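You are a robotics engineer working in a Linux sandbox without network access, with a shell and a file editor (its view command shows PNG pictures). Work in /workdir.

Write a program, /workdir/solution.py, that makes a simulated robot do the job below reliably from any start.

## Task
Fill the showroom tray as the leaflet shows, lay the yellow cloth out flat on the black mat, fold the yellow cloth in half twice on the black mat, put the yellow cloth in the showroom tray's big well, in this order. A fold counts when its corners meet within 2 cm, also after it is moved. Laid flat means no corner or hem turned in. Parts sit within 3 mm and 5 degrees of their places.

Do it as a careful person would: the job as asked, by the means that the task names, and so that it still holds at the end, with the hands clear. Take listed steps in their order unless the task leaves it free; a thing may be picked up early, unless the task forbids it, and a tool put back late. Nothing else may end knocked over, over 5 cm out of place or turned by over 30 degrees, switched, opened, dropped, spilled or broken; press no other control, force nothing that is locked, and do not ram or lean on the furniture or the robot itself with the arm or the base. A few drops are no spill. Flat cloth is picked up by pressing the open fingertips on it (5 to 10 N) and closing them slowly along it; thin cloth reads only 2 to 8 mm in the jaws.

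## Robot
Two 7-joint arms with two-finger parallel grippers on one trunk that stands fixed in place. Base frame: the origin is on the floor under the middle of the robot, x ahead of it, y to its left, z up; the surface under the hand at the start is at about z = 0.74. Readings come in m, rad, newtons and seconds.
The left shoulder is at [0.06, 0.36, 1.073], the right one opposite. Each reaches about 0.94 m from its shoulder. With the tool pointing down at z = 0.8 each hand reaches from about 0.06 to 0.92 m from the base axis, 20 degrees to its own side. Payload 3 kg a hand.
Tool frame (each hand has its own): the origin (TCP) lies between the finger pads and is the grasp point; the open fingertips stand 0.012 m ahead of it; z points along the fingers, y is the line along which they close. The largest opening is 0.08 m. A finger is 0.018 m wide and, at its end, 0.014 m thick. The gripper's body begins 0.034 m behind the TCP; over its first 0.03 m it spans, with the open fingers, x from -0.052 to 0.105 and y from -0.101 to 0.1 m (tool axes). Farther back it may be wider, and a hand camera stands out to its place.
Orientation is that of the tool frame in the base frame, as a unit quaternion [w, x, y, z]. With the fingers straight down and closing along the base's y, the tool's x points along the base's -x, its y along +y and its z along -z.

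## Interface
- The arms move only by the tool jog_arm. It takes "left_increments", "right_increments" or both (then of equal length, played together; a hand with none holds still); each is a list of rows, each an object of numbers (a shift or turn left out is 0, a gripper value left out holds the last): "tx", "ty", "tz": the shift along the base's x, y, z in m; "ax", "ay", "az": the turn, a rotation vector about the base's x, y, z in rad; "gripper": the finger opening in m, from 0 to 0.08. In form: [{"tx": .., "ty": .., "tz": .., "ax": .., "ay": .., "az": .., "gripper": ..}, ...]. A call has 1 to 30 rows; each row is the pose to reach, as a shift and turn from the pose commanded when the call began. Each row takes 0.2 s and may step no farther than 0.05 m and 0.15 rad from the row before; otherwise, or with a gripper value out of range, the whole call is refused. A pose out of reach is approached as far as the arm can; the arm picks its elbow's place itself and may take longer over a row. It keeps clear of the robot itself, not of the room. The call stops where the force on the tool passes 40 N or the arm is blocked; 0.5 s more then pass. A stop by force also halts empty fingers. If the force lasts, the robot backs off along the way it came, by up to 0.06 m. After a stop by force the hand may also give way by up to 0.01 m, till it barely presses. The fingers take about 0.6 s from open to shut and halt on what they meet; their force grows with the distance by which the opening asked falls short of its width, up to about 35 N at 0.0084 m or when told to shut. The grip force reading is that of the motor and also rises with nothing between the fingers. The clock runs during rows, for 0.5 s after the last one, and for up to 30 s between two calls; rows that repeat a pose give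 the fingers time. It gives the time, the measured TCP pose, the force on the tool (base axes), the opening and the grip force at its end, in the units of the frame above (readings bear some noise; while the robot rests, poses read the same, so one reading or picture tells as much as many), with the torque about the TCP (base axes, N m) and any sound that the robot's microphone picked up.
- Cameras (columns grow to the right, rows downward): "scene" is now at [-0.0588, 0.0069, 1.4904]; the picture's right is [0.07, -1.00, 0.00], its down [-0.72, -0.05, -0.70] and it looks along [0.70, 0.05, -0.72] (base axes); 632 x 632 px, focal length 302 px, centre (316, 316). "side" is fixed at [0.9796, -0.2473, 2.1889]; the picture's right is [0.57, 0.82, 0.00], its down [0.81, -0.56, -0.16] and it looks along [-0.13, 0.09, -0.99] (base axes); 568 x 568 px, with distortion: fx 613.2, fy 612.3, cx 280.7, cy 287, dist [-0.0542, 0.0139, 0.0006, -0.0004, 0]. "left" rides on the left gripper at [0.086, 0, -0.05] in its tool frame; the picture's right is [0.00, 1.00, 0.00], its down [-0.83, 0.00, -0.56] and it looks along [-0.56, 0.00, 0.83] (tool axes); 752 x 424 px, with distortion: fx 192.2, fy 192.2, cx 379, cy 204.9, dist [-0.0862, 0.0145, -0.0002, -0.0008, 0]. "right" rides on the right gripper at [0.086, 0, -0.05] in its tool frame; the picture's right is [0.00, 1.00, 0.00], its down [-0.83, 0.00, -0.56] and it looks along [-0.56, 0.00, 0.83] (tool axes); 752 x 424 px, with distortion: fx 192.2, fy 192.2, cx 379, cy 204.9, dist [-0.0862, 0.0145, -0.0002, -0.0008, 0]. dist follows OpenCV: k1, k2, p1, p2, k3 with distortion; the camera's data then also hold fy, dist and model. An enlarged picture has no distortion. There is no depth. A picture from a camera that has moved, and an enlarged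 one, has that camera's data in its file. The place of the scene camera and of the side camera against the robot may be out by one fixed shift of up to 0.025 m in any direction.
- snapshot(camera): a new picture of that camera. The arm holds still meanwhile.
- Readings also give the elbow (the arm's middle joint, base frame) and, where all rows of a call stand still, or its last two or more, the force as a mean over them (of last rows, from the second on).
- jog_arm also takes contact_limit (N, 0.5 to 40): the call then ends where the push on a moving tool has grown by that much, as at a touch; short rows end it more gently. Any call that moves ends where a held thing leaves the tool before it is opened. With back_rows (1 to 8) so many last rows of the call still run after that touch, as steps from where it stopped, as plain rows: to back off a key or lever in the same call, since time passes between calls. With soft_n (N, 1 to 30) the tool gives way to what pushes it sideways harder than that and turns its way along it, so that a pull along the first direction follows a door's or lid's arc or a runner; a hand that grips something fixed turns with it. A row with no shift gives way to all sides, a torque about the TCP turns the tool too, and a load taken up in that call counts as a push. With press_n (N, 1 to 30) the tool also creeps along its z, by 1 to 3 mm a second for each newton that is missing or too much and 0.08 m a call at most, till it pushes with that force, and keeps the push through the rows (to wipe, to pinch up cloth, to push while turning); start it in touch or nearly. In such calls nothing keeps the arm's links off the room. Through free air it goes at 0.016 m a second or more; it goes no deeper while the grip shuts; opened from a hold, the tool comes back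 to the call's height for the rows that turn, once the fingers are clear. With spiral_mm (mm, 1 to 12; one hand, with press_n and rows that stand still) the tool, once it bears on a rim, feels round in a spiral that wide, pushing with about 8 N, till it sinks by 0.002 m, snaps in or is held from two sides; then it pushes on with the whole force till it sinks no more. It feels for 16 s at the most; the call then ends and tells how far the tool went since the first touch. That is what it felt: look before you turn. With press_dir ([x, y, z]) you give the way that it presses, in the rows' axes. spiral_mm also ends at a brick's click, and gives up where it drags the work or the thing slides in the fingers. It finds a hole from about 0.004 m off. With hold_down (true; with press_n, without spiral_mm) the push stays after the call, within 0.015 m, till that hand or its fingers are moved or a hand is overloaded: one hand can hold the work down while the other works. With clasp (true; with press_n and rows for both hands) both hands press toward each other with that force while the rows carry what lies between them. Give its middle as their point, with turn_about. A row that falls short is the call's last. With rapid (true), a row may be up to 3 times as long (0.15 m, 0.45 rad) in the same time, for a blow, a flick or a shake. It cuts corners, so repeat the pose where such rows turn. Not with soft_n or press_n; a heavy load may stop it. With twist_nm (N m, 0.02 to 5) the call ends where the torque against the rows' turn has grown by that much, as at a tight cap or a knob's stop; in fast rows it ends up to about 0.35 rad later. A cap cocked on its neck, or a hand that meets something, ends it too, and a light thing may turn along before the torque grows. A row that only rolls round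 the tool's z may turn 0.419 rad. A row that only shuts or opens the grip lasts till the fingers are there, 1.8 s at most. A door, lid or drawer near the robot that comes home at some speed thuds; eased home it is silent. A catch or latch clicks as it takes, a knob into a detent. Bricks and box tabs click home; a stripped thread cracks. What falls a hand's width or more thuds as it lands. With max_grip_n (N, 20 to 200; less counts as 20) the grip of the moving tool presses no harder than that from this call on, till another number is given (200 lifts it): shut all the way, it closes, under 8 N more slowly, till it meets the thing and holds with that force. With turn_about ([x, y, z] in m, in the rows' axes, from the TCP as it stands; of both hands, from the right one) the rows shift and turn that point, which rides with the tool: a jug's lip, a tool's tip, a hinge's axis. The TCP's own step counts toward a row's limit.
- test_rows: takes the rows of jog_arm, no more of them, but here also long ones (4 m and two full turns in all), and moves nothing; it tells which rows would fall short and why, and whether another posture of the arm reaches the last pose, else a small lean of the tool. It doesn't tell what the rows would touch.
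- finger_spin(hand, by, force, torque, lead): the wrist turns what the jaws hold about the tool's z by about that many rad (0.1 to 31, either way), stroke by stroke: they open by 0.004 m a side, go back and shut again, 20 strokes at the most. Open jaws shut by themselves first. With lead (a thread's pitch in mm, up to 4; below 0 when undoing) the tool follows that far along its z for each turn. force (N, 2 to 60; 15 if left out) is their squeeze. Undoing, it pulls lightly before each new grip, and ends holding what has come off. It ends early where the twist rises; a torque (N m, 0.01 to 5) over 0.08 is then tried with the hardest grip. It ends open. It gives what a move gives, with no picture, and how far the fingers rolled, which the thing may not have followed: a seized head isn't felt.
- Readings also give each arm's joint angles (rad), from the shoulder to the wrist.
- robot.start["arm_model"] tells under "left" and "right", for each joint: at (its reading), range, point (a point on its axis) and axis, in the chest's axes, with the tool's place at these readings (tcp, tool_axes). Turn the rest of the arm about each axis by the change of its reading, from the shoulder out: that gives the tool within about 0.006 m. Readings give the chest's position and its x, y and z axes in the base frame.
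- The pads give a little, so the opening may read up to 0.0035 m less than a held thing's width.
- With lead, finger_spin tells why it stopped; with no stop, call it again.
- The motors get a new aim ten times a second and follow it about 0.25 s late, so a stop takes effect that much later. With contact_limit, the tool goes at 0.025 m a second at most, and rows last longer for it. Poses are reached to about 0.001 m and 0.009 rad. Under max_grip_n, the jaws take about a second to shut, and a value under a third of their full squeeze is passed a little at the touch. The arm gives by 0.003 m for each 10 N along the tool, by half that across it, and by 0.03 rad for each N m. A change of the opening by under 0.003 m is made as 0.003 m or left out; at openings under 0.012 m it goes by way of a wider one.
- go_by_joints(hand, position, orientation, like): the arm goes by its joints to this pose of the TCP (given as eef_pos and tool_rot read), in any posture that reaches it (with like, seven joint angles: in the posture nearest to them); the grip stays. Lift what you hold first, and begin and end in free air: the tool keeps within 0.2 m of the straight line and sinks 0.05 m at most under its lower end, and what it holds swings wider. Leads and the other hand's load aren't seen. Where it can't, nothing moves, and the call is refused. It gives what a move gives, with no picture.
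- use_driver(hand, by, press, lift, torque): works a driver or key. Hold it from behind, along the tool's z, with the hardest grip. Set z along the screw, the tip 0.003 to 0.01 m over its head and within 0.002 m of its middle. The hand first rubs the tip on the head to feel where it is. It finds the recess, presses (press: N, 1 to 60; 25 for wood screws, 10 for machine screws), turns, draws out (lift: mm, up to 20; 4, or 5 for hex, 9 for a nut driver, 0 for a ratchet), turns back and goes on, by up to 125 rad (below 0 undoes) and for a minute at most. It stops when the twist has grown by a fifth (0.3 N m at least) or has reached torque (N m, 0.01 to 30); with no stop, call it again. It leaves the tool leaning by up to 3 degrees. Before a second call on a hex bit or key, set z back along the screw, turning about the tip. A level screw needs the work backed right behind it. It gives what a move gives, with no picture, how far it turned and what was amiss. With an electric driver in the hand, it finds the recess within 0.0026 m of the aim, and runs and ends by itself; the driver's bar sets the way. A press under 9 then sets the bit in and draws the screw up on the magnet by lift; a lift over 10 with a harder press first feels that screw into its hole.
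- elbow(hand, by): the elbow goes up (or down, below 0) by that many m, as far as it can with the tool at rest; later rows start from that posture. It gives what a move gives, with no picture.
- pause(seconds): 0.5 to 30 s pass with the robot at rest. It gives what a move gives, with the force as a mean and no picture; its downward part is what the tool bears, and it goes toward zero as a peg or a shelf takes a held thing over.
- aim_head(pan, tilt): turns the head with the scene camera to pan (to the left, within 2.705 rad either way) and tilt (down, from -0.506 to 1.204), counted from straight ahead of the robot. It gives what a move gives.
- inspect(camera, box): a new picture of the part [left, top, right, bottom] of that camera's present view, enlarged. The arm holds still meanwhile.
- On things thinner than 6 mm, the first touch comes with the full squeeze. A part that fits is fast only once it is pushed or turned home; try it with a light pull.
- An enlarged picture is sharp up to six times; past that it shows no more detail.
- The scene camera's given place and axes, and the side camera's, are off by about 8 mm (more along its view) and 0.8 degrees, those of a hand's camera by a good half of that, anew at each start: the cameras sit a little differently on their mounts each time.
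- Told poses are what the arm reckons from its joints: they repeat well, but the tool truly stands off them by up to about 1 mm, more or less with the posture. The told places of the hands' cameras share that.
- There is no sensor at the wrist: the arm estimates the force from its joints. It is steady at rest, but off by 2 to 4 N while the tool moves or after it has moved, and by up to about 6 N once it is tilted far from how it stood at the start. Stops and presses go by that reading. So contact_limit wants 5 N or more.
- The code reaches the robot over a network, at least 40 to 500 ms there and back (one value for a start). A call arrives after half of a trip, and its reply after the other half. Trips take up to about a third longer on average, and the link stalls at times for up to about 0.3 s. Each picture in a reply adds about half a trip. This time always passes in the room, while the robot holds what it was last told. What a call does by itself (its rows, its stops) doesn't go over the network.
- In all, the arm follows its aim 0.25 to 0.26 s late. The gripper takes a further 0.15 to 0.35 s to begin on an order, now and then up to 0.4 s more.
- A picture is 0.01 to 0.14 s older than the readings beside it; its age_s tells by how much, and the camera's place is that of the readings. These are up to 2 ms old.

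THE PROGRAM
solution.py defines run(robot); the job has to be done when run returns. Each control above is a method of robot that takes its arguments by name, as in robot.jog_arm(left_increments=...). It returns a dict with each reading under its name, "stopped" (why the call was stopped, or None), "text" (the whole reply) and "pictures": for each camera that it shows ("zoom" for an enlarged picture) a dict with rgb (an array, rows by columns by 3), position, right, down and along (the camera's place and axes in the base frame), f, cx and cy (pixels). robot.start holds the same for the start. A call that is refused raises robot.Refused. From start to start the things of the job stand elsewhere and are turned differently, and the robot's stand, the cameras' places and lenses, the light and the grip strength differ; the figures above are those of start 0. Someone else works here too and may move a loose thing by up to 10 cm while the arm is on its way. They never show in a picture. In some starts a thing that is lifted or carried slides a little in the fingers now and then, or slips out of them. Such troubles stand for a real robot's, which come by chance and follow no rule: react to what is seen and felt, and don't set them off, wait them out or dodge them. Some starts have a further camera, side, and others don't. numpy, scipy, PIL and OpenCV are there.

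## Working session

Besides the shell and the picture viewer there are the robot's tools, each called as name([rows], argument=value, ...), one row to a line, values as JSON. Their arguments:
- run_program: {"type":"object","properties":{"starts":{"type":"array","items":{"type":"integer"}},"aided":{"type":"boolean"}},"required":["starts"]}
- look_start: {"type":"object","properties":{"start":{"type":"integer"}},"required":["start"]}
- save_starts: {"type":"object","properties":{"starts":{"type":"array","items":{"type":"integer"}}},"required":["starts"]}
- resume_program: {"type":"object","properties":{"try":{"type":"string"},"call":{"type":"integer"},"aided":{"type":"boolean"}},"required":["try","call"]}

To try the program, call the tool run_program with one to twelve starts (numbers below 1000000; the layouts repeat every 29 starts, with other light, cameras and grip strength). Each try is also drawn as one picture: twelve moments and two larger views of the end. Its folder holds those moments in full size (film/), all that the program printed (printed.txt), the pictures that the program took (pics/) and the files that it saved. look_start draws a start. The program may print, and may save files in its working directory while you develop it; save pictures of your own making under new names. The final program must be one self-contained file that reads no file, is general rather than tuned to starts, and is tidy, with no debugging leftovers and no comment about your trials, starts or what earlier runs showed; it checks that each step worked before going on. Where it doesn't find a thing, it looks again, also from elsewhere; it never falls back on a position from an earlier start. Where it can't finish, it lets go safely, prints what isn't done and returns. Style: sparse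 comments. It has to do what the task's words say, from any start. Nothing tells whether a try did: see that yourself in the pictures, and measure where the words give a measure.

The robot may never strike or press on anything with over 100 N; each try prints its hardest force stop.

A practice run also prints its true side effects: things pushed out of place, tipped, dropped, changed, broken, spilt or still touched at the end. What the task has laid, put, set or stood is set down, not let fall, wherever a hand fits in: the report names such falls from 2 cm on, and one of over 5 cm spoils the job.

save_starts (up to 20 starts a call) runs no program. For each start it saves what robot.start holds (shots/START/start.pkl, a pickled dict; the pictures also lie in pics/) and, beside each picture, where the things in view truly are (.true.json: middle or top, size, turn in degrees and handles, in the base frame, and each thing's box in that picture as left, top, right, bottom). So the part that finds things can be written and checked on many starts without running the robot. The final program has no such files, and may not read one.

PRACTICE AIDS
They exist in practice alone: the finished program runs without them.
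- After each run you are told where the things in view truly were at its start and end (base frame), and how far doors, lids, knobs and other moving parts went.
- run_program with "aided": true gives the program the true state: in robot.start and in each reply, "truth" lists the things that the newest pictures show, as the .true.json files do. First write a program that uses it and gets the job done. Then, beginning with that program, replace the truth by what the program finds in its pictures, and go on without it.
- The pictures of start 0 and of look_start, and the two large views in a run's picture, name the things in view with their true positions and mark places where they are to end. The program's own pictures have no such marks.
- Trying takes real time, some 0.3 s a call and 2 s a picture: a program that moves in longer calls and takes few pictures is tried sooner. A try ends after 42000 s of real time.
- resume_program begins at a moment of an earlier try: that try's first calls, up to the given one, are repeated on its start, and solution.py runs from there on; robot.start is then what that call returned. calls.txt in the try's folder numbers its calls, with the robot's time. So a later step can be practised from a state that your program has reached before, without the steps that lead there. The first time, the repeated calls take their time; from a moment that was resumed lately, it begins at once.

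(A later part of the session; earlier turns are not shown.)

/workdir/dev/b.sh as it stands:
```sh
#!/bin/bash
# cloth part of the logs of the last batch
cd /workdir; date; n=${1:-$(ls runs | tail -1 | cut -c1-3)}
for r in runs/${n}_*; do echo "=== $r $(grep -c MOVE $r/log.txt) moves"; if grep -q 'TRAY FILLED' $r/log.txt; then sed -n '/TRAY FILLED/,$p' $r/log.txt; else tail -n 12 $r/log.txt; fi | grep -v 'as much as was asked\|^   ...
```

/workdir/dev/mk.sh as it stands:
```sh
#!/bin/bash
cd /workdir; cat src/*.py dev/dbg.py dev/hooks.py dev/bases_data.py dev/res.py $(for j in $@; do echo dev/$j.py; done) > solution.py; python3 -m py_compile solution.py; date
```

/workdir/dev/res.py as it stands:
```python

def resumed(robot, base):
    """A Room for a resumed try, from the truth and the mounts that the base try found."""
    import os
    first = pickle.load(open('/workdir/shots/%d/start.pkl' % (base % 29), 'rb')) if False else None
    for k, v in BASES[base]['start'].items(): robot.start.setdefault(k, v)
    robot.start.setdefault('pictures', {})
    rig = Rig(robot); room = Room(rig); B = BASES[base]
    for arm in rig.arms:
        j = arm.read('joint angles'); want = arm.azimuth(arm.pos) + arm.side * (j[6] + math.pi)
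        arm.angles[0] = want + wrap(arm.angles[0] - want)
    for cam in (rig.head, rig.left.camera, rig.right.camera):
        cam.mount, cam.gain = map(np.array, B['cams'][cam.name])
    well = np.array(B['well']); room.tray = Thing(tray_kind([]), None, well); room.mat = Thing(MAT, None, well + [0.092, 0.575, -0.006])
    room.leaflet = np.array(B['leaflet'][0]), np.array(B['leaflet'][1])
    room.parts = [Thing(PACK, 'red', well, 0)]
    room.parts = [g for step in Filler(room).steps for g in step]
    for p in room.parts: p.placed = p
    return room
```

```bash
cd /workdir && dev/mk.sh m_cloth k2 && cat dev/hooks.py dev/dbg.py | cut -c1-220
```

```text
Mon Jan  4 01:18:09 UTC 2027

VIEWS = []; SPY = []
def _hook(name):
    plain = getattr(Camera, name)
    def f(self, *a, **k):
        v = plain(self, *a, **k)
        import inspect as _i
        VIEWS.append((_i.stack()[1].function + '/' + _i.stack()[2].function + '@%.0f' % SPY[0].t, pack_view(v, SPY[0].things)))
        return v
    setattr(Camera, name, f)
_hook('snap'); _hook('zoom')
def true_of(part):
    c = [t for t in SPY[0].things if t['name'].endswith(part.kind.name) and (part.colour not in ORDER or t['name'].startswith(part.colour))]
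    return min(c, key=lambda t: norm(np.array(t['centre']) - part.pos)) if c else None
def vs(part):
    t = true_of(part)
    if not t: return 'no truth s%.2f' % part.support
    return 'err %s yaw %.0f tilt %.0f/%s s%.2f' % (np.round((part.pos - t['centre']) * 1000, 1), 0 if part.kind.round else math.degrees(wrap(part.yaw - math.radians(t['yaw']))), math.degrees(math.acos(min(1, part.rot[2, 
def note(tag, *a):
    t = '%.0f' % SPY[0].t
    if tag == 'move':
        m = a[0]
        print(t, 'MOVE', m.arm.name, m.part, m.part.pos[:2], 'yaw %.1f' % m.hands[0][1][3], 'pitch', m.hands[0][1][4], m.hands[1][1][4], '->', m.hands[1][1][:4])
    elif tag == 'in hand':
        print(t, '  hand: shift', np.round((a[1].pos - a[0].pos) @ a[2].rot * 1000, 1), vs(a[1]), 'w', a[2].width, 'TRUE slide', true_of(a[0]) and np.round((true_of(a[0])['centre'] - a[0].pos) * 1000))
    elif tag == 'tray':
        w = [x for x in SPY[0].things if 'well' in x['name']]
        print(t, '  TRAY seen-old', np.round((a[0].pos - a[1].pos) * 1000, 1), 'yaw', round(a[0].yaw, 4), round(a[1].yaw, 4), 's%.2f' % a[0].support, 'seen-true', w and np.round((a[0].pos - w[0]['top']) * 1000, 1))
    elif tag == 'check':
        print(t, '  check', a[0], np.round(np.array(mismatch(*a)) * [1000, 57], 1), vs(a[0]))
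    elif tag == 'set down':
        tr = true_of(a[0])
        print(t, '  down:', np.round(np.array(a[2]) * [1000, 57], 1), vs(a[0]), 'true-goal', tr and np.round((tr['centre'] - a[1].pos) * 1000, 1), tr and tr['yaw'])
    else:
        print(t, ' ', tag, *a)
def guarded(robot, job):
    import sys, traceback
    robot = Spy(robot); SPY.append(robot); out = sys.stdout; sys.stdout = open('log.txt', 'w', buffering=1); end = 'ok'
    try:
        end = job(robot)
    except Exception as e:
        traceback.print_exc(file=sys.stdout); end = repr(e)[:200]
    sys.stdout = out; print(end)
    pickle.dump(VIEWS, open('views.pkl', 'wb'))
SHOTS = []
def shot(tag, room, c=None):
    c = room.mat.pos * [1, 0.5, 1] + [0, 0, 0.08] if c is None else c
    v = room.rig.head.zoom(cube(c, [0.2, 0.3, 0.14])); im = v.rgb[..., ::-1].copy()
    cv2.putText(im, '%s %.0f' % (tag, SPY[0].t), (5, 30), 0, 1.0, (0, 0, 255), 2); SHOTS.append(im); sheet()
    print('%.0f' % SPY[0].t, tag, np.round(SPY[0].own() * 1000).astype(int).tolist(), SPY[0].cloth['lies_open'], 'w', [a.width for a in room.rig.arms])
def top(tag, o, v=None):
    v = v or LAST[0]; c = o.middle; g = mesh(c - 0.22, c + 0.22, 0.0007)[::-1, ::-1]
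    im = sample(v.rgb, v.project(np.dstack([g, np.full(g.shape[:2], 0.744)])))[..., ::-1].copy()
    f = lambda p: (int((c[1] + 0.22 - p[1]) / 0.0007), int((c[0] + 0.22 - p[0]) / 0.0007))
    for t in o.tips: cv2.line(im, f(t.pos), f(t.pos - 0.015 * t.inward), (0, 0, 255), 2); cv2.putText(im, '%.0f' % (t.merit * 10), f(t.pos - 0.025 * t.inward), 0, 0.7, (0, 0, 255), 2)
    for k, p in enumerate(SPY[0].own()): cv2.circle(im, f(p), 7, (255, 0, 0), 2)
    cv2.putText(im, '%s %.0f%%' % (tag, 100 * o.area / 0.0729), (5, 30), 0, 1.0, (0, 0, 255), 2); SHOTS.append(im); sheet()
LAST = [None]
_oi = Outline.__init__
def _oi2(self, view, *a, **k): LAST[0] = view; _oi(self, view, *a, **k)
Outline.__init__ = _oi2
def sheet(w=250, cols=6):
    ims = []
    for i in SHOTS:
        k = w / max(i.shape[:2]); i = cv2.resize(i, None, fx=k, fy=k, interpolation=cv2.INTER_AREA)[:w, :w]
        ims.append(cv2.copyMakeBorder(i, 0, w - i.shape[0], 0, w - i.shape[1], 0))
    ims += [0 * ims[0]] * (-len(ims) % cols)
    cv2.imwrite('sheet.png', np.vstack([np.hstack(ims[k:k + cols]) for k in range(0, len(ims), cols)]))


# ---- practice helpers
import pickle
np.set_printoptions(precision=4, suppress=True, linewidth=170)
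def truth(reply, name):
    return [t for t in reply.get('truth', []) if name in t['name']]
def say(tag, arm):
    print(tag, arm.rig.last['time_s'], arm.pos, np.round(arm.angles, 2), 'F', arm.read('ft_force'), 'w', arm.width, arm.rig.last['stopped'])
class Spy:
    """Keeps the newest truth."""
    def __init__(s, robot):
        s._r = robot; s.cloth = None; s.things = []; s.t = 0
        s._see(robot.start)
    def _see(s, r):
        if isinstance(r, dict) and r.get('time_s'): s.t = r['time_s']
        if isinstance(r, dict) and r.get('truth') and r.get('pictures'):
            s.things = r['truth']
            c = truth(r, 'cloth')
            if c: s.cloth = c[0]
    def __getattr__(s, k):
        v = getattr(s._r, k)
        if k in ('start', 'Refused'): return v
        def f(**kw):
            r = v(**kw); s._see(r)
            if k in ('jog_arm', 'go_by_joints', 'elbow'):
                ex = [l for l in r['text'].split('\n') if not l.startswith(('left_', 'right_', 'time_s', 'chest', 'head pan', 'left joints allow', 'right joints allow', 'stops so far', 'hardest press'))]
                if ex: print('   [%s]' % r['time_s'], ' | '.join(ex)[:300])
            return r
        return f
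    def own(s): return np.array(s.cloth['own_corners'])
    def tell(s, tag): print(tag, s.cloth['own_corners'], s.cloth['lies_open'], s.cloth['top_z'])
def pack_view(v, things=None):
    d = {k: x for k, x in vars(v).items() if k not in ('camera', 'tints', 'rgb', 'hidden')}
    d['png'] = cv2.imencode('.png', v.rgb)[1]; d['name'] = v.camera.name; d['mount'] = v.camera.mount.copy(); d['gain'] = v.camera.gain.copy(); d['things'] = things
    return d
```

run_program(starts=[145,147,148,150,151,152,155,156], aided=true)

```text
start 145: the program ran to its end; ended at 816 s after 426 calls; force stops 0; side effects: none; picture: runs/082_start145/film.png
truly, at the start (base frame, m): small cleaner bottle middle [0.645, -0.198, 0.78], turned -129.0 degrees; round watch charger middle [0.862, -0.05, 0.746], turned 97.0 degrees; green watch head middle [0.747, -0.205, 0.745], turned -100.0 degrees; green strap pack middle [0.697, 0.03, 0.772], turned -19.0 degrees; round watch charger middle [0.663, -0.105, 0.746], turned -9.0 degrees; purple watch head middle [0.725, -0.14, 0.745], turned -1.0 degrees; purple strap pack middle [0.719, -0.044, 0.772], turned -171.0 degrees; round watch charger middle [0.812, 0.021, 0.746], turned 145.0 degrees; orange watch head middle [0.568, -0.189, 0.745], turned -154.0 degrees; orange strap pack middle [0.785, -0.127, 0.772], turned -156.0 degrees; round watch charger middle [0.634, -0.016, 0.746], turned -162.0 degrees; red watch head middle [0.561, -0.063, 0.745], turned 131.0 degrees; red strap pack middle [0.787, -0.056, 0.772], turned -68.0 degrees; yellow cloth middle [0.757, 0.263, 0.759], its own corners [[0.731, 0.367, 0.743], [0.724, 0.287, 0.743], [0.747, 0.14, 0.743], [0.69, 0.222, 0.756]], 25% lying open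; black mat top [0.73, 0.24, 0.742], turned -90.0 degrees; showroom tray's big well top [0.638, -0.335, 0.748], turned -90.0 degrees
truly, at the end (base frame, m): small cleaner bottle middle [0.847, -0.475, 0.788], turned -129.0 degrees; round watch charger middle [0.848, -0.424, 0.754], turned 7.0 degrees; green watch head middle [0.771, -0.282, 0.753], turned -90.0 degrees; green strap pack middle [0.574, -0.47, 0.78], turned -90.0 degrees; round watch charger middle [0.848, -0.325, 0.754], turned -11.0 degrees; purple watch head middle [0.77, -0.343, 0.753], turned -90.0 degrees; purple strap pack middle [0.618, -0.47, 0.78], turned -90.0 degrees; round watch charger middle [0.848, -0.374, 0.754], turned 86.0 degrees; orange watch head middle [0.771, -0.406, 0.753], turned -90.0 degrees; orange strap pack middle [0.662, -0.47, 0.78], turned -90.0 degrees; round watch charger middle [0.847, -0.275, 0.754], turned -162.0 degrees; red watch head middle [0.771, -0.468, 0.753], turned -90.0 degrees; red strap pack middle [0.706, -0.471, 0.78], turned -90.0 degrees; yellow cloth middle [0.645, -0.344, 0.755], its own corners [[0.699, -0.271, 0.751], [0.703, -0.281, 0.749], [0.706, -0.294, 0.752], [0.708, -0.285, 0.752]], 24% lying open; black mat top [0.73, 0.24, 0.742], turned -90.0 degrees; showroom tray's big well top [0.638, -0.335, 0.748], turned -90.0 degrees
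done

start 147: the program ran to its end; ended at 1947 s after 890 calls; force stops 0; side effects: none; picture: runs/082_start147/film.png
truly, at the start (base frame, m): small cleaner bottle middle [0.648, 0.009, 0.78], turned -90.0 degrees; round watch charger middle [0.641, -0.091, 0.746], turned -127.0 degrees; green watch head middle [0.739, -0.189, 0.745], turned -66.0 degrees; green strap pack middle [0.827, -0.135, 0.772], turned -6.0 degrees; round watch charger middle [0.646, -0.157, 0.746], turned -91.0 degrees; purple watch head middle [0.907, -0.109, 0.745], turned -22.0 degrees; purple strap pack middle [0.698, -0.002, 0.772], turned 73.0 degrees; round watch charger middle [0.751, -0.104, 0.746], turned 109.0 degrees; orange watch head middle [0.587, -0.002, 0.745], turned 110.0 degrees; orange strap pack middle [0.813, -0.076, 0.772], turned -42.0 degrees; round watch charger middle [0.841, -0.205, 0.746], turned 114.0 degrees; red watch head middle [0.829, 0.014, 0.745], turned 110.0 degrees; red strap pack middle [0.754, -0.027, 0.772], turned -106.0 degrees; yellow cloth middle [0.786, 0.245, 0.761], its own corners [[0.817, 0.328, 0.743], [0.79, 0.24, 0.743], [0.709, 0.143, 0.743], [0.723, 0.296, 0.744]], 28% lying open; black mat top [0.78, 0.24, 0.742], turned -90.0 degrees; showroom tray's big well top [0.688, -0.335, 0.748], turned -90.0 degrees
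truly, at the end (base frame, m): small cleaner bottle middle [0.897, -0.475, 0.788], turned -90.0 degrees; round watch charger middle [0.897, -0.325, 0.754], turned 158.0 degrees; green watch head middle [0.82, -0.282, 0.753], turned -90.0 degrees; green strap pack middle [0.624, -0.471, 0.78], turned -90.0 degrees; round watch charger middle [0.897, -0.275, 0.754], turned -61.0 degrees; purple watch head middle [0.82, -0.344, 0.753], turned -90.0 degrees; purple strap pack middle [0.668, -0.47, 0.78], turned 90.0 degrees; round watch charger middle [0.899, -0.425, 0.754], turned 33.0 degrees; orange watch head middle [0.82, -0.406, 0.753], turned -90.0 degrees; orange strap pack middle [0.711, -0.47, 0.78], turned -90.0 degrees; round watch charger middle [0.898, -0.375, 0.754], turned -21.0 degrees; red watch head middle [0.819, -0.468, 0.753], turned -90.0 degrees; red strap pack middle [0.756, -0.47, 0.78], turned -90.0 degrees; yellow cloth middle [0.767, 0.047, 0.745], its own corners [[0.858, 0.086, 0.753], [0.844, -0.08, 0.746], [0.641, -0.074, 0.741], [0.648, 0.122, 0.759]], 70% lying open; black mat top [0.78, 0.24, 0.742], turned -90.0 degrees; showroom tray's big well top [0.688, -0.335, 0.748], turned -90.0 degrees
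Trouble('limit')

start 148: the program ran to its end; ended at 1626 s after 740 calls; force stops 0; side effects: none; picture: runs/082_start148/film.png
truly, at the start (base frame, m): small cleaner bottle middle [0.714, -0.177, 0.78], turned 123.0 degrees; round watch charger middle [0.664, -0.283, 0.746], turned 71.0 degrees; green watch head middle [0.769, -0.3, 0.745], turned -76.0 degrees; green strap pack middle [0.76, -0.129, 0.772], turned 174.0 degrees; round watch charger middle [0.833, -0.244, 0.746], turned -59.0 degrees; purple watch head middle [0.878, -0.3, 0.745], turned -2.0 degrees; purple strap pack middle [0.65, -0.225, 0.772], turned -36.0 degrees; round watch charger middle [0.699, -0.114, 0.746], turned 104.0 degrees; orange watch head middle [0.812, -0.18, 0.745], turned 79.0 degrees; orange strap pack middle [0.924, -0.305, 0.772], turned 92.0 degrees; round watch charger middle [0.91, -0.195, 0.746], turned 9.0 degrees; red watch head middle [0.598, -0.158, 0.745], turned -95.0 degrees; red strap pack middle [0.826, -0.116, 0.772], turned -77.0 degrees; yellow cloth middle [0.739, 0.133, 0.761], its own corners [[0.773, 0.215, 0.743], [0.738, 0.133, 0.743], [0.673, 0.02, 0.743], [0.699, 0.187, 0.745]], 25% lying open; black mat top [0.78, 0.14, 0.742], turned -90.0 degrees; showroom tray's big well top [0.688, -0.435, 0.748], turned -90.0 degrees
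truly, at the end (base frame, m): small cleaner bottle middle [0.897, -0.576, 0.788], turned 122.0 degrees; round watch charger middle [0.898, -0.526, 0.754], turned 40.0 degrees; green watch head middle [0.82, -0.382, 0.753], turned -90.0 degrees; green strap pack middle [0.624, -0.571, 0.78], turned 90.0 degrees; round watch charger middle [0.897, -0.426, 0.754], turned -44.0 degrees; purple watch head middle [0.82, -0.444, 0.753], turned -91.0 degrees; purple strap pack middle [0.668, -0.571, 0.78], turned -90.0 degrees; round watch charger middle [0.898, -0.376, 0.755], turned 164.0 degrees; orange watch head middle [0.82, -0.507, 0.753], turned -90.0 degrees; orange strap pack middle [0.712, -0.571, 0.78], turned 90.0 degrees; round watch charger middle [0.897, -0.476, 0.754], turned -52.0 degrees; red watch head middle [0.819, -0.569, 0.753], turned -90.0 degrees; red strap pack middle [0.756, -0.571, 0.78], turned -90.0 degrees; yellow cloth middle [0.697, -0.447, 0.757], its own corners [[0.749, -0.391, 0.752], [0.749, -0.386, 0.751], [0.742, -0.366, 0.749], [0.749, -0.383, 0.749]], 25% lying open; black mat top [0.78, 0.14, 0.742], turned -90.0 degrees; showroom tray's big well top [0.688, -0.435, 0.748], turned -90.0 degrees
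done

start 150: the program ran to its end; ended at 978 s after 439 calls; force stops 0; side effects: none; picture: runs/082_start150/film.png
truly, at the start (base frame, m): small cleaner bottle middle [0.69, 0.039, 0.78], turned -2.0 degrees; round watch charger middle [0.572, -0.066, 0.746], turned 121.0 degrees; green watch head middle [0.74, -0.127, 0.745], turned -86.0 degrees; green strap pack middle [0.686, -0.083, 0.772], turned 87.0 degrees; round watch charger middle [0.682, -0.016, 0.746], turned 125.0 degrees; purple watch head middle [0.629, -0.125, 0.745], turned 177.0 degrees; purple strap pack middle [0.841, 0.002, 0.772], turned -88.0 degrees; round watch charger middle [0.62, 0.021, 0.746], turned -17.0 degrees; orange watch head middle [0.558, -0.137, 0.745], turned -86.0 degrees; orange strap pack middle [0.775, -0.001, 0.772], turned 31.0 degrees; round watch charger middle [0.559, 0.064, 0.746], turned -28.0 degrees; red watch head middle [0.876, -0.127, 0.745], turned 87.0 degrees; red strap pack middle [0.812, -0.113, 0.772], turned 106.0 degrees; yellow cloth middle [0.713, 0.288, 0.758], its own corners [[0.732, 0.367, 0.743], [0.719, 0.275, 0.743], [0.65, 0.158, 0.743], [0.661, 0.35, 0.755]], 30% lying open; black mat top [0.73, 0.29, 0.742], turned -90.0 degrees; showroom tray's big well top [0.638, -0.285, 0.748], turned -90.0 degrees
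truly, at the end (base frame, m): small cleaner bottle middle [0.848, -0.425, 0.788], turned -2.0 degrees; round watch charger middle [0.849, -0.225, 0.754], turned 122.0 degrees; green watch head middle [0.77, -0.232, 0.753], turned -90.0 degrees; green strap pack middle [0.574, -0.42, 0.78], turned 90.0 degrees; round watch charger middle [0.848, -0.375, 0.754], turned 125.0 degrees; purple watch head middle [0.769, -0.294, 0.753], turned -90.0 degrees; purple strap pack middle [0.618, -0.42, 0.78], turned -90.0 degrees; round watch charger middle [0.848, -0.325, 0.754], turned -32.0 degrees; orange watch head middle [0.77, -0.355, 0.753], turned -90.0 degrees; orange strap pack middle [0.663, -0.42, 0.78], turned 90.0 degrees; round watch charger middle [0.848, -0.275, 0.754], turned -28.0 degrees; red watch head middle [0.77, -0.418, 0.753], turned -90.0 degrees; red strap pack middle [0.705, -0.42, 0.78], turned 90.0 degrees; yellow cloth middle [0.646, -0.287, 0.753], its own corners [[0.719, -0.225, 0.749], [0.713, -0.246, 0.755], [0.706, -0.222, 0.758], [0.718, -0.228, 0.75]], 26% lying open; black mat top [0.73, 0.29, 0.742], turned -90.0 degrees; showroom tray's big well top [0.638, -0.285, 0.748], turned -90.0 degrees
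done

start 151: the program ran to its end; ended at 1187 s after 505 calls; force stops 0; side effects: none; picture: runs/082_start151/film.png
truly, at the start (base frame, m): small cleaner bottle middle [0.754, -0.111, 0.78], turned 4.0 degrees; round watch charger middle [0.56, -0.032, 0.746], turned 36.0 degrees; green watch head middle [0.697, -0.251, 0.745], turned -60.0 degrees; green strap pack middle [0.619, -0.041, 0.772], turned 58.0 degrees; round watch charger middle [0.71, -0.178, 0.746], turned 35.0 degrees; purple watch head middle [0.758, -0.251, 0.745], turned -84.0 degrees; purple strap pack middle [0.592, -0.173, 0.772], turned -26.0 degrees; round watch charger middle [0.846, -0.129, 0.746], turned -1.0 degrees; orange watch head middle [0.561, -0.233, 0.745], turned -67.0 degrees; orange strap pack middle [0.592, -0.116, 0.772], turned -109.0 degrees; round watch charger middle [0.74, -0.037, 0.746], turned 90.0 degrees; red watch head middle [0.902, -0.203, 0.745], turned -11.0 degrees; red strap pack middle [0.855, -0.043, 0.772], turned 50.0 degrees; yellow cloth middle [0.659, 0.204, 0.757], its own corners [[0.702, 0.307, 0.743], [0.677, 0.217, 0.742], [0.602, 0.062, 0.743], [0.58, 0.235, 0.747]], 28% lying open; black mat top [0.73, 0.19, 0.742], turned -90.0 degrees; showroom tray's big well top [0.638, -0.385, 0.748], turned -90.0 degrees
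truly, at the end (base frame, m): small cleaner bottle middle [0.848, -0.524, 0.788], turned 5.0 degrees; round watch charger middle [0.848, -0.375, 0.754], turned 21.0 degrees; green watch head middle [0.77, -0.331, 0.753], turned -90.0 degrees; green strap pack middle [0.574, -0.52, 0.78], turned 90.0 degrees; round watch charger middle [0.848, -0.424, 0.754], turned 17.0 degrees; purple watch head middle [0.769, -0.394, 0.753], turned -90.0 degrees; purple strap pack middle [0.618, -0.519, 0.78], turned -90.0 degrees; round watch charger middle [0.848, -0.475, 0.754], turned -76.0 degrees; orange watch head middle [0.769, -0.455, 0.753], turned -89.0 degrees; orange strap pack middle [0.662, -0.52, 0.78], turned -89.0 degrees; round watch charger middle [0.848, -0.325, 0.754], turned 74.0 degrees; red watch head middle [0.77, -0.518, 0.753], turned -90.0 degrees; red strap pack middle [0.706, -0.521, 0.78], turned 90.0 degrees; yellow cloth middle [0.646, -0.389, 0.754], its own corners [[0.716, -0.33, 0.749], [0.691, -0.351, 0.752], [0.71, -0.319, 0.75], [0.716, -0.332, 0.752]], 26% lying open; black mat top [0.73, 0.19, 0.742], turned -90.0 degrees; showroom tray's big well top [0.638, -0.385, 0.748], turned -90.0 degrees
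done

start 152: the program ran to its end; ended at 922 s after 438 calls; force stops 1, the hardest at 40 N; side effects: none; picture: runs/082_start152/film.png
truly, at the start (base frame, m): small cleaner bottle middle [0.604, -0.153, 0.78], turned 39.0 degrees; round watch charger middle [0.762, -0.116, 0.746], turned -78.0 degrees; green watch head middle [0.767, -0.26, 0.745], turned -89.0 degrees; green strap pack middle [0.923, -0.236, 0.772], turned -151.0 degrees; round watch charger middle [0.612, -0.092, 0.746], turned -167.0 degrees; purple watch head middle [0.706, -0.119, 0.745], turned 89.0 degrees; purple strap pack middle [0.673, -0.178, 0.772], turned -157.0 degrees; round watch charger middle [0.819, -0.017, 0.746], turned -28.0 degrees; orange watch head middle [0.836, -0.225, 0.745], turned -8.0 degrees; orange strap pack middle [0.741, -0.035, 0.772], turned -70.0 degrees; round watch charger middle [0.829, -0.147, 0.746], turned -154.0 degrees; red watch head middle [0.621, -0.254, 0.745], turned -96.0 degrees; red strap pack middle [0.741, -0.182, 0.772], turned -101.0 degrees; yellow cloth middle [0.75, 0.19, 0.763], its own corners [[0.782, 0.283, 0.743], [0.75, 0.196, 0.744], [0.662, 0.105, 0.743], [0.665, 0.169, 0.755]], 23% lying open; black mat top [0.78, 0.19, 0.742], turned -90.0 degrees; showroom tray's big well top [0.688, -0.385, 0.748], turned -90.0 degrees
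truly, at the end (base frame, m): small cleaner bottle middle [0.898, -0.526, 0.788], turned 39.0 degrees; round watch charger middle [0.898, -0.425, 0.754], turned 87.0 degrees; green watch head middle [0.821, -0.331, 0.753], turned -90.0 degrees; green strap pack middle [0.624, -0.52, 0.78], turned 90.0 degrees; round watch charger middle [0.898, -0.326, 0.754], turned -92.0 degrees; purple watch head middle [0.821, -0.393, 0.753], turned -90.0 degrees; purple strap pack middle [0.668, -0.519, 0.78], turned -91.0 degrees; round watch charger middle [0.897, -0.475, 0.754], turned -74.0 degrees; orange watch head middle [0.82, -0.455, 0.753], turned -90.0 degrees; orange strap pack middle [0.712, -0.52, 0.78], turned -91.0 degrees; round watch charger middle [0.898, -0.375, 0.754], turned -168.0 degrees; red watch head middle [0.821, -0.518, 0.753], turned -90.0 degrees; red strap pack middle [0.756, -0.52, 0.78], turned -90.0 degrees; yellow cloth middle [0.694, -0.388, 0.753], its own corners [[0.752, -0.325, 0.749], [0.76, -0.335, 0.749], [0.757, -0.333, 0.75], [0.753, -0.326, 0.75]], 26% lying open; black mat top [0.78, 0.19, 0.742], turned -90.0 degrees; showroom tray's big well top [0.688, -0.385, 0.748], turned -90.0 degrees
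done

start 155: the program ran to its end; ended at 2164 s after 954 calls; force stops 0; side effects: none; picture: runs/082_start155/film.png
truly, at the start (base frame, m): small cleaner bottle middle [0.573, 0.038, 0.78], turned 170.0 degrees; round watch charger middle [0.85, 0.075, 0.746], turned 47.0 degrees; green watch head middle [0.738, -0.096, 0.745], turned -82.0 degrees; green strap pack middle [0.642, -0.073, 0.772], turned 72.0 degrees; round watch charger middle [0.75, -0.023, 0.746], turned 80.0 degrees; purple watch head middle [0.761, 0.103, 0.745], turned 130.0 degrees; purple strap pack middle [0.56, 0.111, 0.772], turned -86.0 degrees; round watch charger middle [0.856, -0.106, 0.746], turned 33.0 degrees; orange watch head middle [0.554, -0.018, 0.745], turned -90.0 degrees; orange strap pack middle [0.845, -0.04, 0.772], turned -91.0 degrees; round watch charger middle [0.664, -0.014, 0.746], turned -95.0 degrees; red watch head middle [0.691, 0.103, 0.745], turned -147.0 degrees; red strap pack middle [0.684, 0.042, 0.772], turned 39.0 degrees; yellow cloth middle [0.777, 0.354, 0.765], its own corners [[0.808, 0.446, 0.743], [0.766, 0.363, 0.743], [0.708, 0.252, 0.743], [0.719, 0.4, 0.745]], 25% lying open; black mat top [0.73, 0.34, 0.742], turned -90.0 degrees; showroom tray's big well top [0.638, -0.235, 0.748], turned -90.0 degrees
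truly, at the end (base frame, m): small cleaner bottle middle [0.847, -0.375, 0.788], turned 169.0 degrees; round watch charger middle [0.848, -0.324, 0.754], turned -30.0 degrees; green watch head middle [0.771, -0.182, 0.753], turned -90.0 degrees; green strap pack middle [0.574, -0.37, 0.78], turned 90.0 degrees; round watch charger middle [0.848, -0.175, 0.754], turned -55.0 degrees; purple watch head middle [0.77, -0.244, 0.753], turned -90.0 degrees; purple strap pack middle [0.617, -0.37, 0.78], turned -90.0 degrees; round watch charger middle [0.848, -0.226, 0.754], turned 3.0 degrees; orange watch head middle [0.771, -0.306, 0.753], turned -90.0 degrees; orange strap pack middle [0.662, -0.37, 0.78], turned 90.0 degrees; round watch charger middle [0.848, -0.275, 0.754], turned 115.0 degrees; red watch head middle [0.769, -0.367, 0.753], turned -90.0 degrees; red strap pack middle [0.706, -0.371, 0.78], turned 90.0 degrees; yellow cloth middle [0.586, 0.308, 0.733], its own corners [[0.51, 0.442, 0.675], [0.499, 0.176, 0.671], [0.713, 0.167, 0.743], [0.713, 0.441, 0.743]], 77% lying open; black mat top [0.73, 0.34, 0.742], turned -90.0 degrees; showroom tray's big well top [0.638, -0.235, 0.748], turned -90.0 degrees
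Trouble('limit')

start 156: the program ran to its end; ended at 2133 s after 972 calls; force stops 0; side effects: none; picture: runs/082_start156/film.png
truly, at the start (base frame, m): small cleaner bottle middle [0.755, -0.072, 0.78], turned 15.0 degrees; round watch charger middle [0.652, -0.127, 0.746], turned -147.0 degrees; green watch head middle [0.679, -0.202, 0.745], turned -105.0 degrees; green strap pack middle [0.595, -0.06, 0.772], turned 173.0 degrees; round watch charger middle [0.847, -0.204, 0.746], turned 52.0 degrees; purple watch head middle [0.848, -0.031, 0.745], turned -30.0 degrees; purple strap pack middle [0.683, 0.022, 0.772], turned -103.0 degrees; round watch charger middle [0.667, -0.052, 0.746], turned -122.0 degrees; orange watch head middle [0.596, -0.201, 0.745], turned -43.0 degrees; orange strap pack middle [0.821, -0.129, 0.772], turned -135.0 degrees; round watch charger middle [0.736, 0.004, 0.746], turned -23.0 degrees; red watch head middle [0.596, 0.019, 0.745], turned 115.0 degrees; red strap pack middle [0.881, -0.145, 0.772], turned 171.0 degrees; yellow cloth middle [0.765, 0.223, 0.76], its own corners [[0.766, 0.321, 0.743], [0.743, 0.246, 0.743], [0.748, 0.087, 0.743], [0.702, 0.25, 0.746]], 27% lying open; black mat top [0.73, 0.24, 0.742], turned -90.0 degrees; showroom tray's big well top [0.638, -0.335, 0.748], turned -90.0 degrees
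truly, at the end (base frame, m): small cleaner bottle middle [0.847, -0.475, 0.788], turned 14.0 degrees; round watch charger middle [0.848, -0.275, 0.754], turned 18.0 degrees; green watch head middle [0.77, -0.282, 0.753], turned -90.0 degrees; green strap pack middle [0.574, -0.47, 0.78], turned 90.0 degrees; round watch charger middle [0.849, -0.325, 0.754], turned -165.0 degrees; purple watch head middle [0.77, -0.345, 0.753], turned -90.0 degrees; purple strap pack middle [0.619, -0.47, 0.78], turned -90.0 degrees; round watch charger middle [0.848, -0.426, 0.754], turned -108.0 degrees; orange watch head middle [0.77, -0.407, 0.753], turned -90.0 degrees; orange strap pack middle [0.662, -0.47, 0.78], turned 90.0 degrees; round watch charger middle [0.848, -0.375, 0.754], turned -38.0 degrees; red watch head middle [0.77, -0.468, 0.753], turned -90.0 degrees; red strap pack middle [0.706, -0.47, 0.78], turned 90.0 degrees; yellow cloth middle [0.644, -0.339, 0.753], its own corners [[0.706, -0.289, 0.766], [0.711, -0.283, 0.75], [0.706, -0.272, 0.753], [0.699, -0.272, 0.755]], 26% lying open; black mat top [0.73, 0.24, 0.742], turned -90.0 degrees; showroom tray's big well top [0.638, -0.335, 0.748], turned -90.0 degrees
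Trouble('limit')
```

```bash
cd /workdir && dev/b.sh 082 > tmp/b.txt; wc tmp/b.txt; grep -v 'pinched\|taut\|pair \|corner \| turn ' tmp/b.txt | sed 's/ sides / s/; s/ diag / d/; s/ | open / o/; s/ top 0.7/ t/; s/  */ /g' | cut -c1-128 | awk '/start145/,/start150/'
```

```text
  468  7419 35866 tmp/b.txt
=== runs/082_start145 15 moves
477 TRAY FILLED
484 LOOK f0 28% at [762 246] s[ 79 253 21 245] d[240 264] dent 13 bulge 43 o0.25 gaps [ 80 149 101 151 228 74] top 0.806
484 > move [-0.101 -0.195]
522 LOOK f0 66% at [688 130] s[149 246 158 242] d[303 273] dent 5 bulge 43 o0.61 gaps [156 182 138 228 187 299] t76
572 LOOK f0 61% at [748 43] s[187 279 137 258] d[289 334] dent 17 bulge 15 o0.58 gaps [ 74 261 153 240 213 310] t67
620 LOOK f0 80% at [604 202] s[213 271 206 267] d[333 348] dent 2 bulge 8 o0.75 gaps [217 266 223 264 342 347] t57
620 > move [0.125 0. ]
638 LOOK f0 103% at [697 203] s[270 269 269 269] d[378 383] dent 3 bulge 6 o0.96 gaps [267 265 270 267 377 379] t52
638 > fold_once
706 > fold_again [-0.06 -0.036] [ 0.707 -0.707]
735 LOOK f2 28% at [668 174] s[152 140 132 127] d[191 198] dent 3 bulge 11 o0.25 gaps [13 13 6 17 21 11] t69 [[576, 159, 744], [
735 > shove
761 LOOK f2 27% at [567 197] s[148 141 120 130] d[187 193] dent 3 bulge 13 o0.25 gaps [13 15 8 16 23 12] t68 [[477, 183, 733], [
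761 > stow
761 stow [0.5011 0.1868] [-0.7869 -0.1324 0. ]
814 LOOK f2 25% at [ 642 -344] s[126 144 123 118] d[175 185] dent 3 bulge 12 o0.24 gaps [11 14 9 17 24 7] t74 [[699, -271, 751],
front 0.50710550905705 mat [0.7291 0.2402 0.7422]
=== runs/082_start147 20 moves
608 TRAY FILLED
615 LOOK f0 33% at [775 231] s[ 54 202 92 234] d[203 253] dent 3 bulge 52 o0.28 gaps [ 92 126 154 99 214 87] top 0.806
615 > move [-0.005 -0.04 ]
646 LOOK f0 33% at [776 201] s[ 64 228 86 251] d[221 277] dent 11 bulge 45 o0.3 gaps [108 135 147 110 239 69] t92
 [679.0] stopped in row 9 (left hand): the held thing left the tool; the commanded pose is now the measured one
679 carry failed stopped in row 9 (left hand): the held thing left the tool; the commanded pose is now the measured one 0.0 0.00
708 LOOK f0 23% at [714 -67] s[178 146 150 89] d[193 206] dent 52 bulge 14 o0.23 gaps [ 68 112 45 97 82 96] top 0.801
760 LOOK f0 31% at [830 35] s[153 230 73 142] d[180 241] dent 21 bulge 25 o0.28 gaps [ 95 64 74 196 132 137] t84
760 > fetch
760 fetch left [0.7721 0.0068]
813 LOOK f0 49% at [731 99] s[113 270 32 318] d[324 275] dent 2 bulge 98 o0.45 gaps [199 188 104 106 30 289] t72
 [847.9] stopped in row 4 (right hand): the held thing left the tool; the commanded pose is now the measured one
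848 carry failed stopped in row 4 (right hand): the held thing left the tool; the commanded pose is now the measured one 0.0026 
872 LOOK f0 44% at [659 53] s[139 215 96 240] d[252 257] dent 4 bulge 44 o0.42 gaps [215 99 103 168 147 196] t87
921 LOOK f0 87% at [760 44] s[239 248 230 270] d[330 367] dent 6 bulge 12 o0.82 gaps [215 207 271 224 355 287] t65
968 LOOK f0 78% at [654 198] s[193 257 207 271] d[319 343] dent 1 bulge 17 o0.74 gaps [248 214 265 208 351 312] t78
968 > move [0.125 0. ]
989 LOOK f0 104% at [744 196] s[272 274 275 267] d[384 385] dent 3 bulge 8 o0.98 gaps [271 266 264 274 386 374] t58
989 > move [0.004 0.011]
1008 LOOK f0 105% at [750 208] s[272 275 275 271] d[385 388] dent 4 bulge 6 o0.99 gaps [272 266 269 271 386 376] t56
1008 > fold_once
1080 > fold_again [-0.059 -0.035] [ 0.707 -0.707]
1111 LOOK f2 28% at [738 171] s[149 131 121 135] d[189 189] dent 1 bulge 16 o0.26 gaps [15 17 30 24 20 16] t86 [[646, 149, 744],
1111 > shove
1140 LOOK f2 26% at [636 194] s[120 143 117 136] d[184 182] dent 1 bulge 13 o0.24 gaps [13 16 36 29 14 24] t83 [[550, 161, 741],
1140 > shove
1164 LOOK f2 26% at [616 198] s[132 137 113 130] d[182 180] dent 1 bulge 12 o0.24 gaps [12 17 37 29 16 25] t83 [[533, 167, 734],
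1164 > stow
1164 stow [0.552 0.1818] [-0.7864 -0.0295 0. ]
1228 LOOK f2 23% at [ 699 -352] s[139 109 112 120] d[184 154] dent 28 bulge 28 o0.21 gaps [ 12 20 168 160 19 150] top 0.814 [[75
1228 > fetch
1228 fetch right [ 0.7355 -0.2954]
1278 LOOK f0 38% at [691 10] s[ 70 323 30 362] d[361 330] dent 14 bulge 75 o0.37 gaps [198 200 105 268 365 96] t74
1327 LOOK f0 49% at [824 71] s[ 24 368 26 390] d[379 380] dent 7 bulge 155 o0.46 gaps [225 221 241 263 391 53] t62
1327 > move [-0.094 -0.129]
1327 > fetch
1327 fetch left [0.731 0.0586]
1372 LOOK f0 52% at [693 62] s[112 281 24 334] d[332 291] dent 1 bulge 89 o0.49 gaps [102 114 242 248 13 334] t69
 [1397.6] stopped in row 7 (right hand): the held thing left the tool; the commanded pose is now the measured one
1439 LOOK f0 69% at [721 43] s[207 246 181 207] d[292 302] dent 6 bulge 54 o0.65 gaps [187 159 147 207 210 274] t69
1488 LOOK f0 78% at [653 219] s[200 267 196 269] d[345 321] dent 1 bulge 9 o0.74 gaps [206 258 200 259 348 308] t51
1488 > move [0.127 0. ]
1507 LOOK f0 103% at [745 219] s[259 267 274 267] d[386 368] dent 1 bulge 12 o0.96 gaps [256 258 276 265 384 362] t54
1507 > smooth
1554 LOOK f0 92% at [756 31] s[226 272 250 270] d[354 366] dent 5 bulge 12 o0.88 gaps [208 264 217 265 350 328] t53
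1603 LOOK f0 77% at [650 196] s[182 275 210 271] d[326 346] dent 2 bulge 9 o0.74 gaps [201 257 221 270 354 316] t51
1603 > move [0.132 0. ]
1623 LOOK f0 104% at [749 197] s[272 270 271 259] d[377 381] dent 1 bulge 9 o0.97 gaps [273 261 266 266 377 376] t52
1623 > move [-0.001 0.011]
1643 LOOK f0 104% at [750 208] s[269 271 268 268] d[380 380] dent 1 bulge 8 o0.97 gaps [269 266 264 268 376 378] t52
1643 > move [-0.002 -0. ]
1668 LOOK f0 105% at [748 208] s[268 271 267 270] d[379 381] dent 0 bulge 7 o0.98 gaps [271 266 266 267 378 378] t53
1668 > move [ 0. -0.]
1682 LOOK f0 105% at [751 207] s[274 268 272 263] d[380 381] dent 2 bulge 8 o0.98 gaps [272 264 266 265 376 378] t52
1682 > move [-0.003 0.001]
1706 LOOK f0 105% at [747 208] s[269 270 271 265] d[378 381] dent 1 bulge 8 o0.98 gaps [271 264 266 265 376 377] t53
1706 > move [ 0.001 -0. ]
1706 > fetch
1706 fetch left [0.8533 0.0804]
1742 LOOK f0 45% at [675 94] s[ 15 363 44 336] d[362 338] dent 2 bulge 81 o0.42 gaps [229 171 118 241 357 76] t79
1798 LOOK f0 76% at [746 27] s[231 184 258 265] d[310 348] dent 14 bulge 15 o0.72 gaps [262 216 116 260 326 261] t67
1855 LOOK f0 74% at [774 19] s[228 248 236 204] d[330 316] dent 4 bulge 27 o0.7 gaps [259 201 163 188 311 248] t65
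1901 LOOK f0 75% at [749 19] s[240 220 240 216] d[329 318] dent 5 bulge 11 o0.73 gaps [171 217 188 214 253 305] t72
1946 LOOK f0 74% at [757 36] s[225 224 224 219] d[312 318] dent 2 bulge 10 o0.7 gaps [167 203 197 213 270 282] t6
front 0.5580376568252582 mat [0.778 0.2407 0.7422]
<run_path>.Trouble: limit
=== runs/082_start148 17 moves
522 TRAY FILLED
529 LOOK f0 28% at [726 122] s[139 205 76 159] d[151 256] dent 26 bulge 27 o0.25 gaps [ 89 130 169 79 219 67] t99
596 LOOK f0 29% at [732 115] s[139 204 74 169] d[162 254] dent 18 bulge 23 o0.25 gaps [ 84 134 165 84 217 72] t86
667 LOOK f0 68% at [776 25] s[203 204 216 226] d[280 319] dent 8 bulge 25 o0.61 gaps [225 133 213 171 282 249] t74
717 LOOK f0 77% at [653 87] s[188 269 209 269] d[328 340] dent 0 bulge 9 o0.73 gaps [263 213 270 216 351 333] t47
717 > move [0.13 0. ]
740 LOOK f0 103% at [748 88] s[270 269 274 265] d[377 385] dent 2 bulge 10 o0.97 gaps [261 270 268 274 386 372] t5
740 > move [0.002 0.019]
759 LOOK f0 105% at [752 104] s[269 272 275 270] d[379 389] dent 4 bulge 9 o0.96 gaps [267 264 271 273 387 373] t5
759 > fold_once
837 > fold_again [-0.061 -0.036] [ 0.707 -0.707]
868 LOOK f2 30% at [747 106] s[153 142 142 124] d[197 200] dent 2 bulge 11 o0.26 gaps [12 20 11 3 9 9] t67 [[659, 79, 746], [665
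868 > shove
870 LOOK f2 29% at [746 106] s[152 141 141 124] d[196 199] dent 1 bulge 11 o0.26 gaps [12 20 11 3 9 9] t67 [[659, 79, 746], [665
870 > shove
871 LOOK f2 29% at [746 106] s[151 142 140 125] d[196 199] dent 0 bulge 10 o0.26 gaps [12 20 11 3 9 9] t67 [[659, 79, 746], [665
871 > shove
872 LOOK f2 29% at [746 106] s[151 143 140 124] d[195 199] dent 1 bulge 11 o0.26 gaps [12 20 11 3 9 9] t67 [[659, 79, 746], [665
872 > shove
874 LOOK f2 29% at [746 107] s[150 141 140 126] d[195 199] dent 0 bulge 10 o0.26 gaps [12 20 11 3 9 9] t67 [[659, 79, 746], [665
874 > shove
875 LOOK f2 29% at [746 106] s[150 141 141 126] d[195 199] dent 0 bulge 10 o0.26 gaps [12 20 11 3 9 9] t67 [[659, 79, 746], [665
944 LOOK f0 30% at [774 24] s[150 133 154 132] d[199 205] dent 2 bulge 10 o0.27 gaps [10 12 21 4 21 11] t61
1011 LOOK f0 61% at [703 53] s[273 127 271 176] d[298 323] dent 8 bulge 40 o0.57 gaps [272 105 183 173 324 186] t6
1011 > move [0.06 0. ]
1027 LOOK f0 62% at [762 54] s[277 133 264 176] d[298 322] dent 9 bulge 39 o0.57 gaps [272 103 180 171 321 186] t59
1083 LOOK f0 65% at [767 22] s[247 158 261 171] d[322 282] dent 28 bulge 35 o0.6 gaps [218 135 243 105 301 211] t74
1142 LOOK f0 59% at [754 73] s[247 201 194 172] d[274 300] dent 10 bulge 14 o0.53 gaps [227 137 188 112 275 198] t73
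1206 LOOK f0 61% at [741 24] s[236 173 241 165] d[317 265] dent 17 bulge 24 o0.57 gaps [207 135 224 101 287 195] t68
1262 LOOK f0 64% at [736 67] s[253 197 214 162] d[279 307] dent 9 bulge 50 o0.58 gaps [237 156 163 135 290 176] t79
1318 LOOK f0 62% at [726 30] s[243 161 247 159] d[292 293] dent 14 bulge 32 o0.57 gaps [211 127 186 155 223 261] t84
1378 LOOK f0 82% at [659 111] s[210 267 211 265] d[339 339] dent 4 bulge 11 o0.77 gaps [217 265 207 257 343 330] t54
1378 > move [0.117 0. ]
1397 LOOK f0 105% at [744 111] s[267 266 273 263] d[378 378] dent 4 bulge 9 o0.97 gaps [265 264 269 258 373 374] t54
1397 > fold_once
1481 > fold_again [-0.059 -0.038] [ 0.707 -0.707]
1511 LOOK f2 28% at [722 106] s[156 143 127 127] d[190 200] dent 4 bulge 15 o0.26 gaps [ 8 20 21 10 26 5] t79 [[644, 71, 748], [
1511 > shove
1540 LOOK f2 27% at [626 130] s[155 141 119 126] d[184 196] dent 7 bulge 17 o0.25 gaps [ 8 20 20 10 26 4] t8 [[546, 103, 744], [
1540 > shove
1566 LOOK f2 27% at [620 132] s[155 138 121 126] d[184 196] dent 6 bulge 17 o0.25 gaps [ 8 20 19 10 27 4] t8 [[538, 108, 743], [
1566 > stow
1566 stow [0.552 0.1251] [-0.7876 -0.175 0. ]
1624 LOOK f2 26% at [ 692 -448] s[140 149 130 119] d[181 199] dent 3 bulge 9 o0.25 gaps [ 5 21 18 9 26 4] t77 [[749, -391, 752],
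front 0.5580351252660837 mat [0.78 0.1396 0.7418]
=== runs/082_start150 17 moves
```

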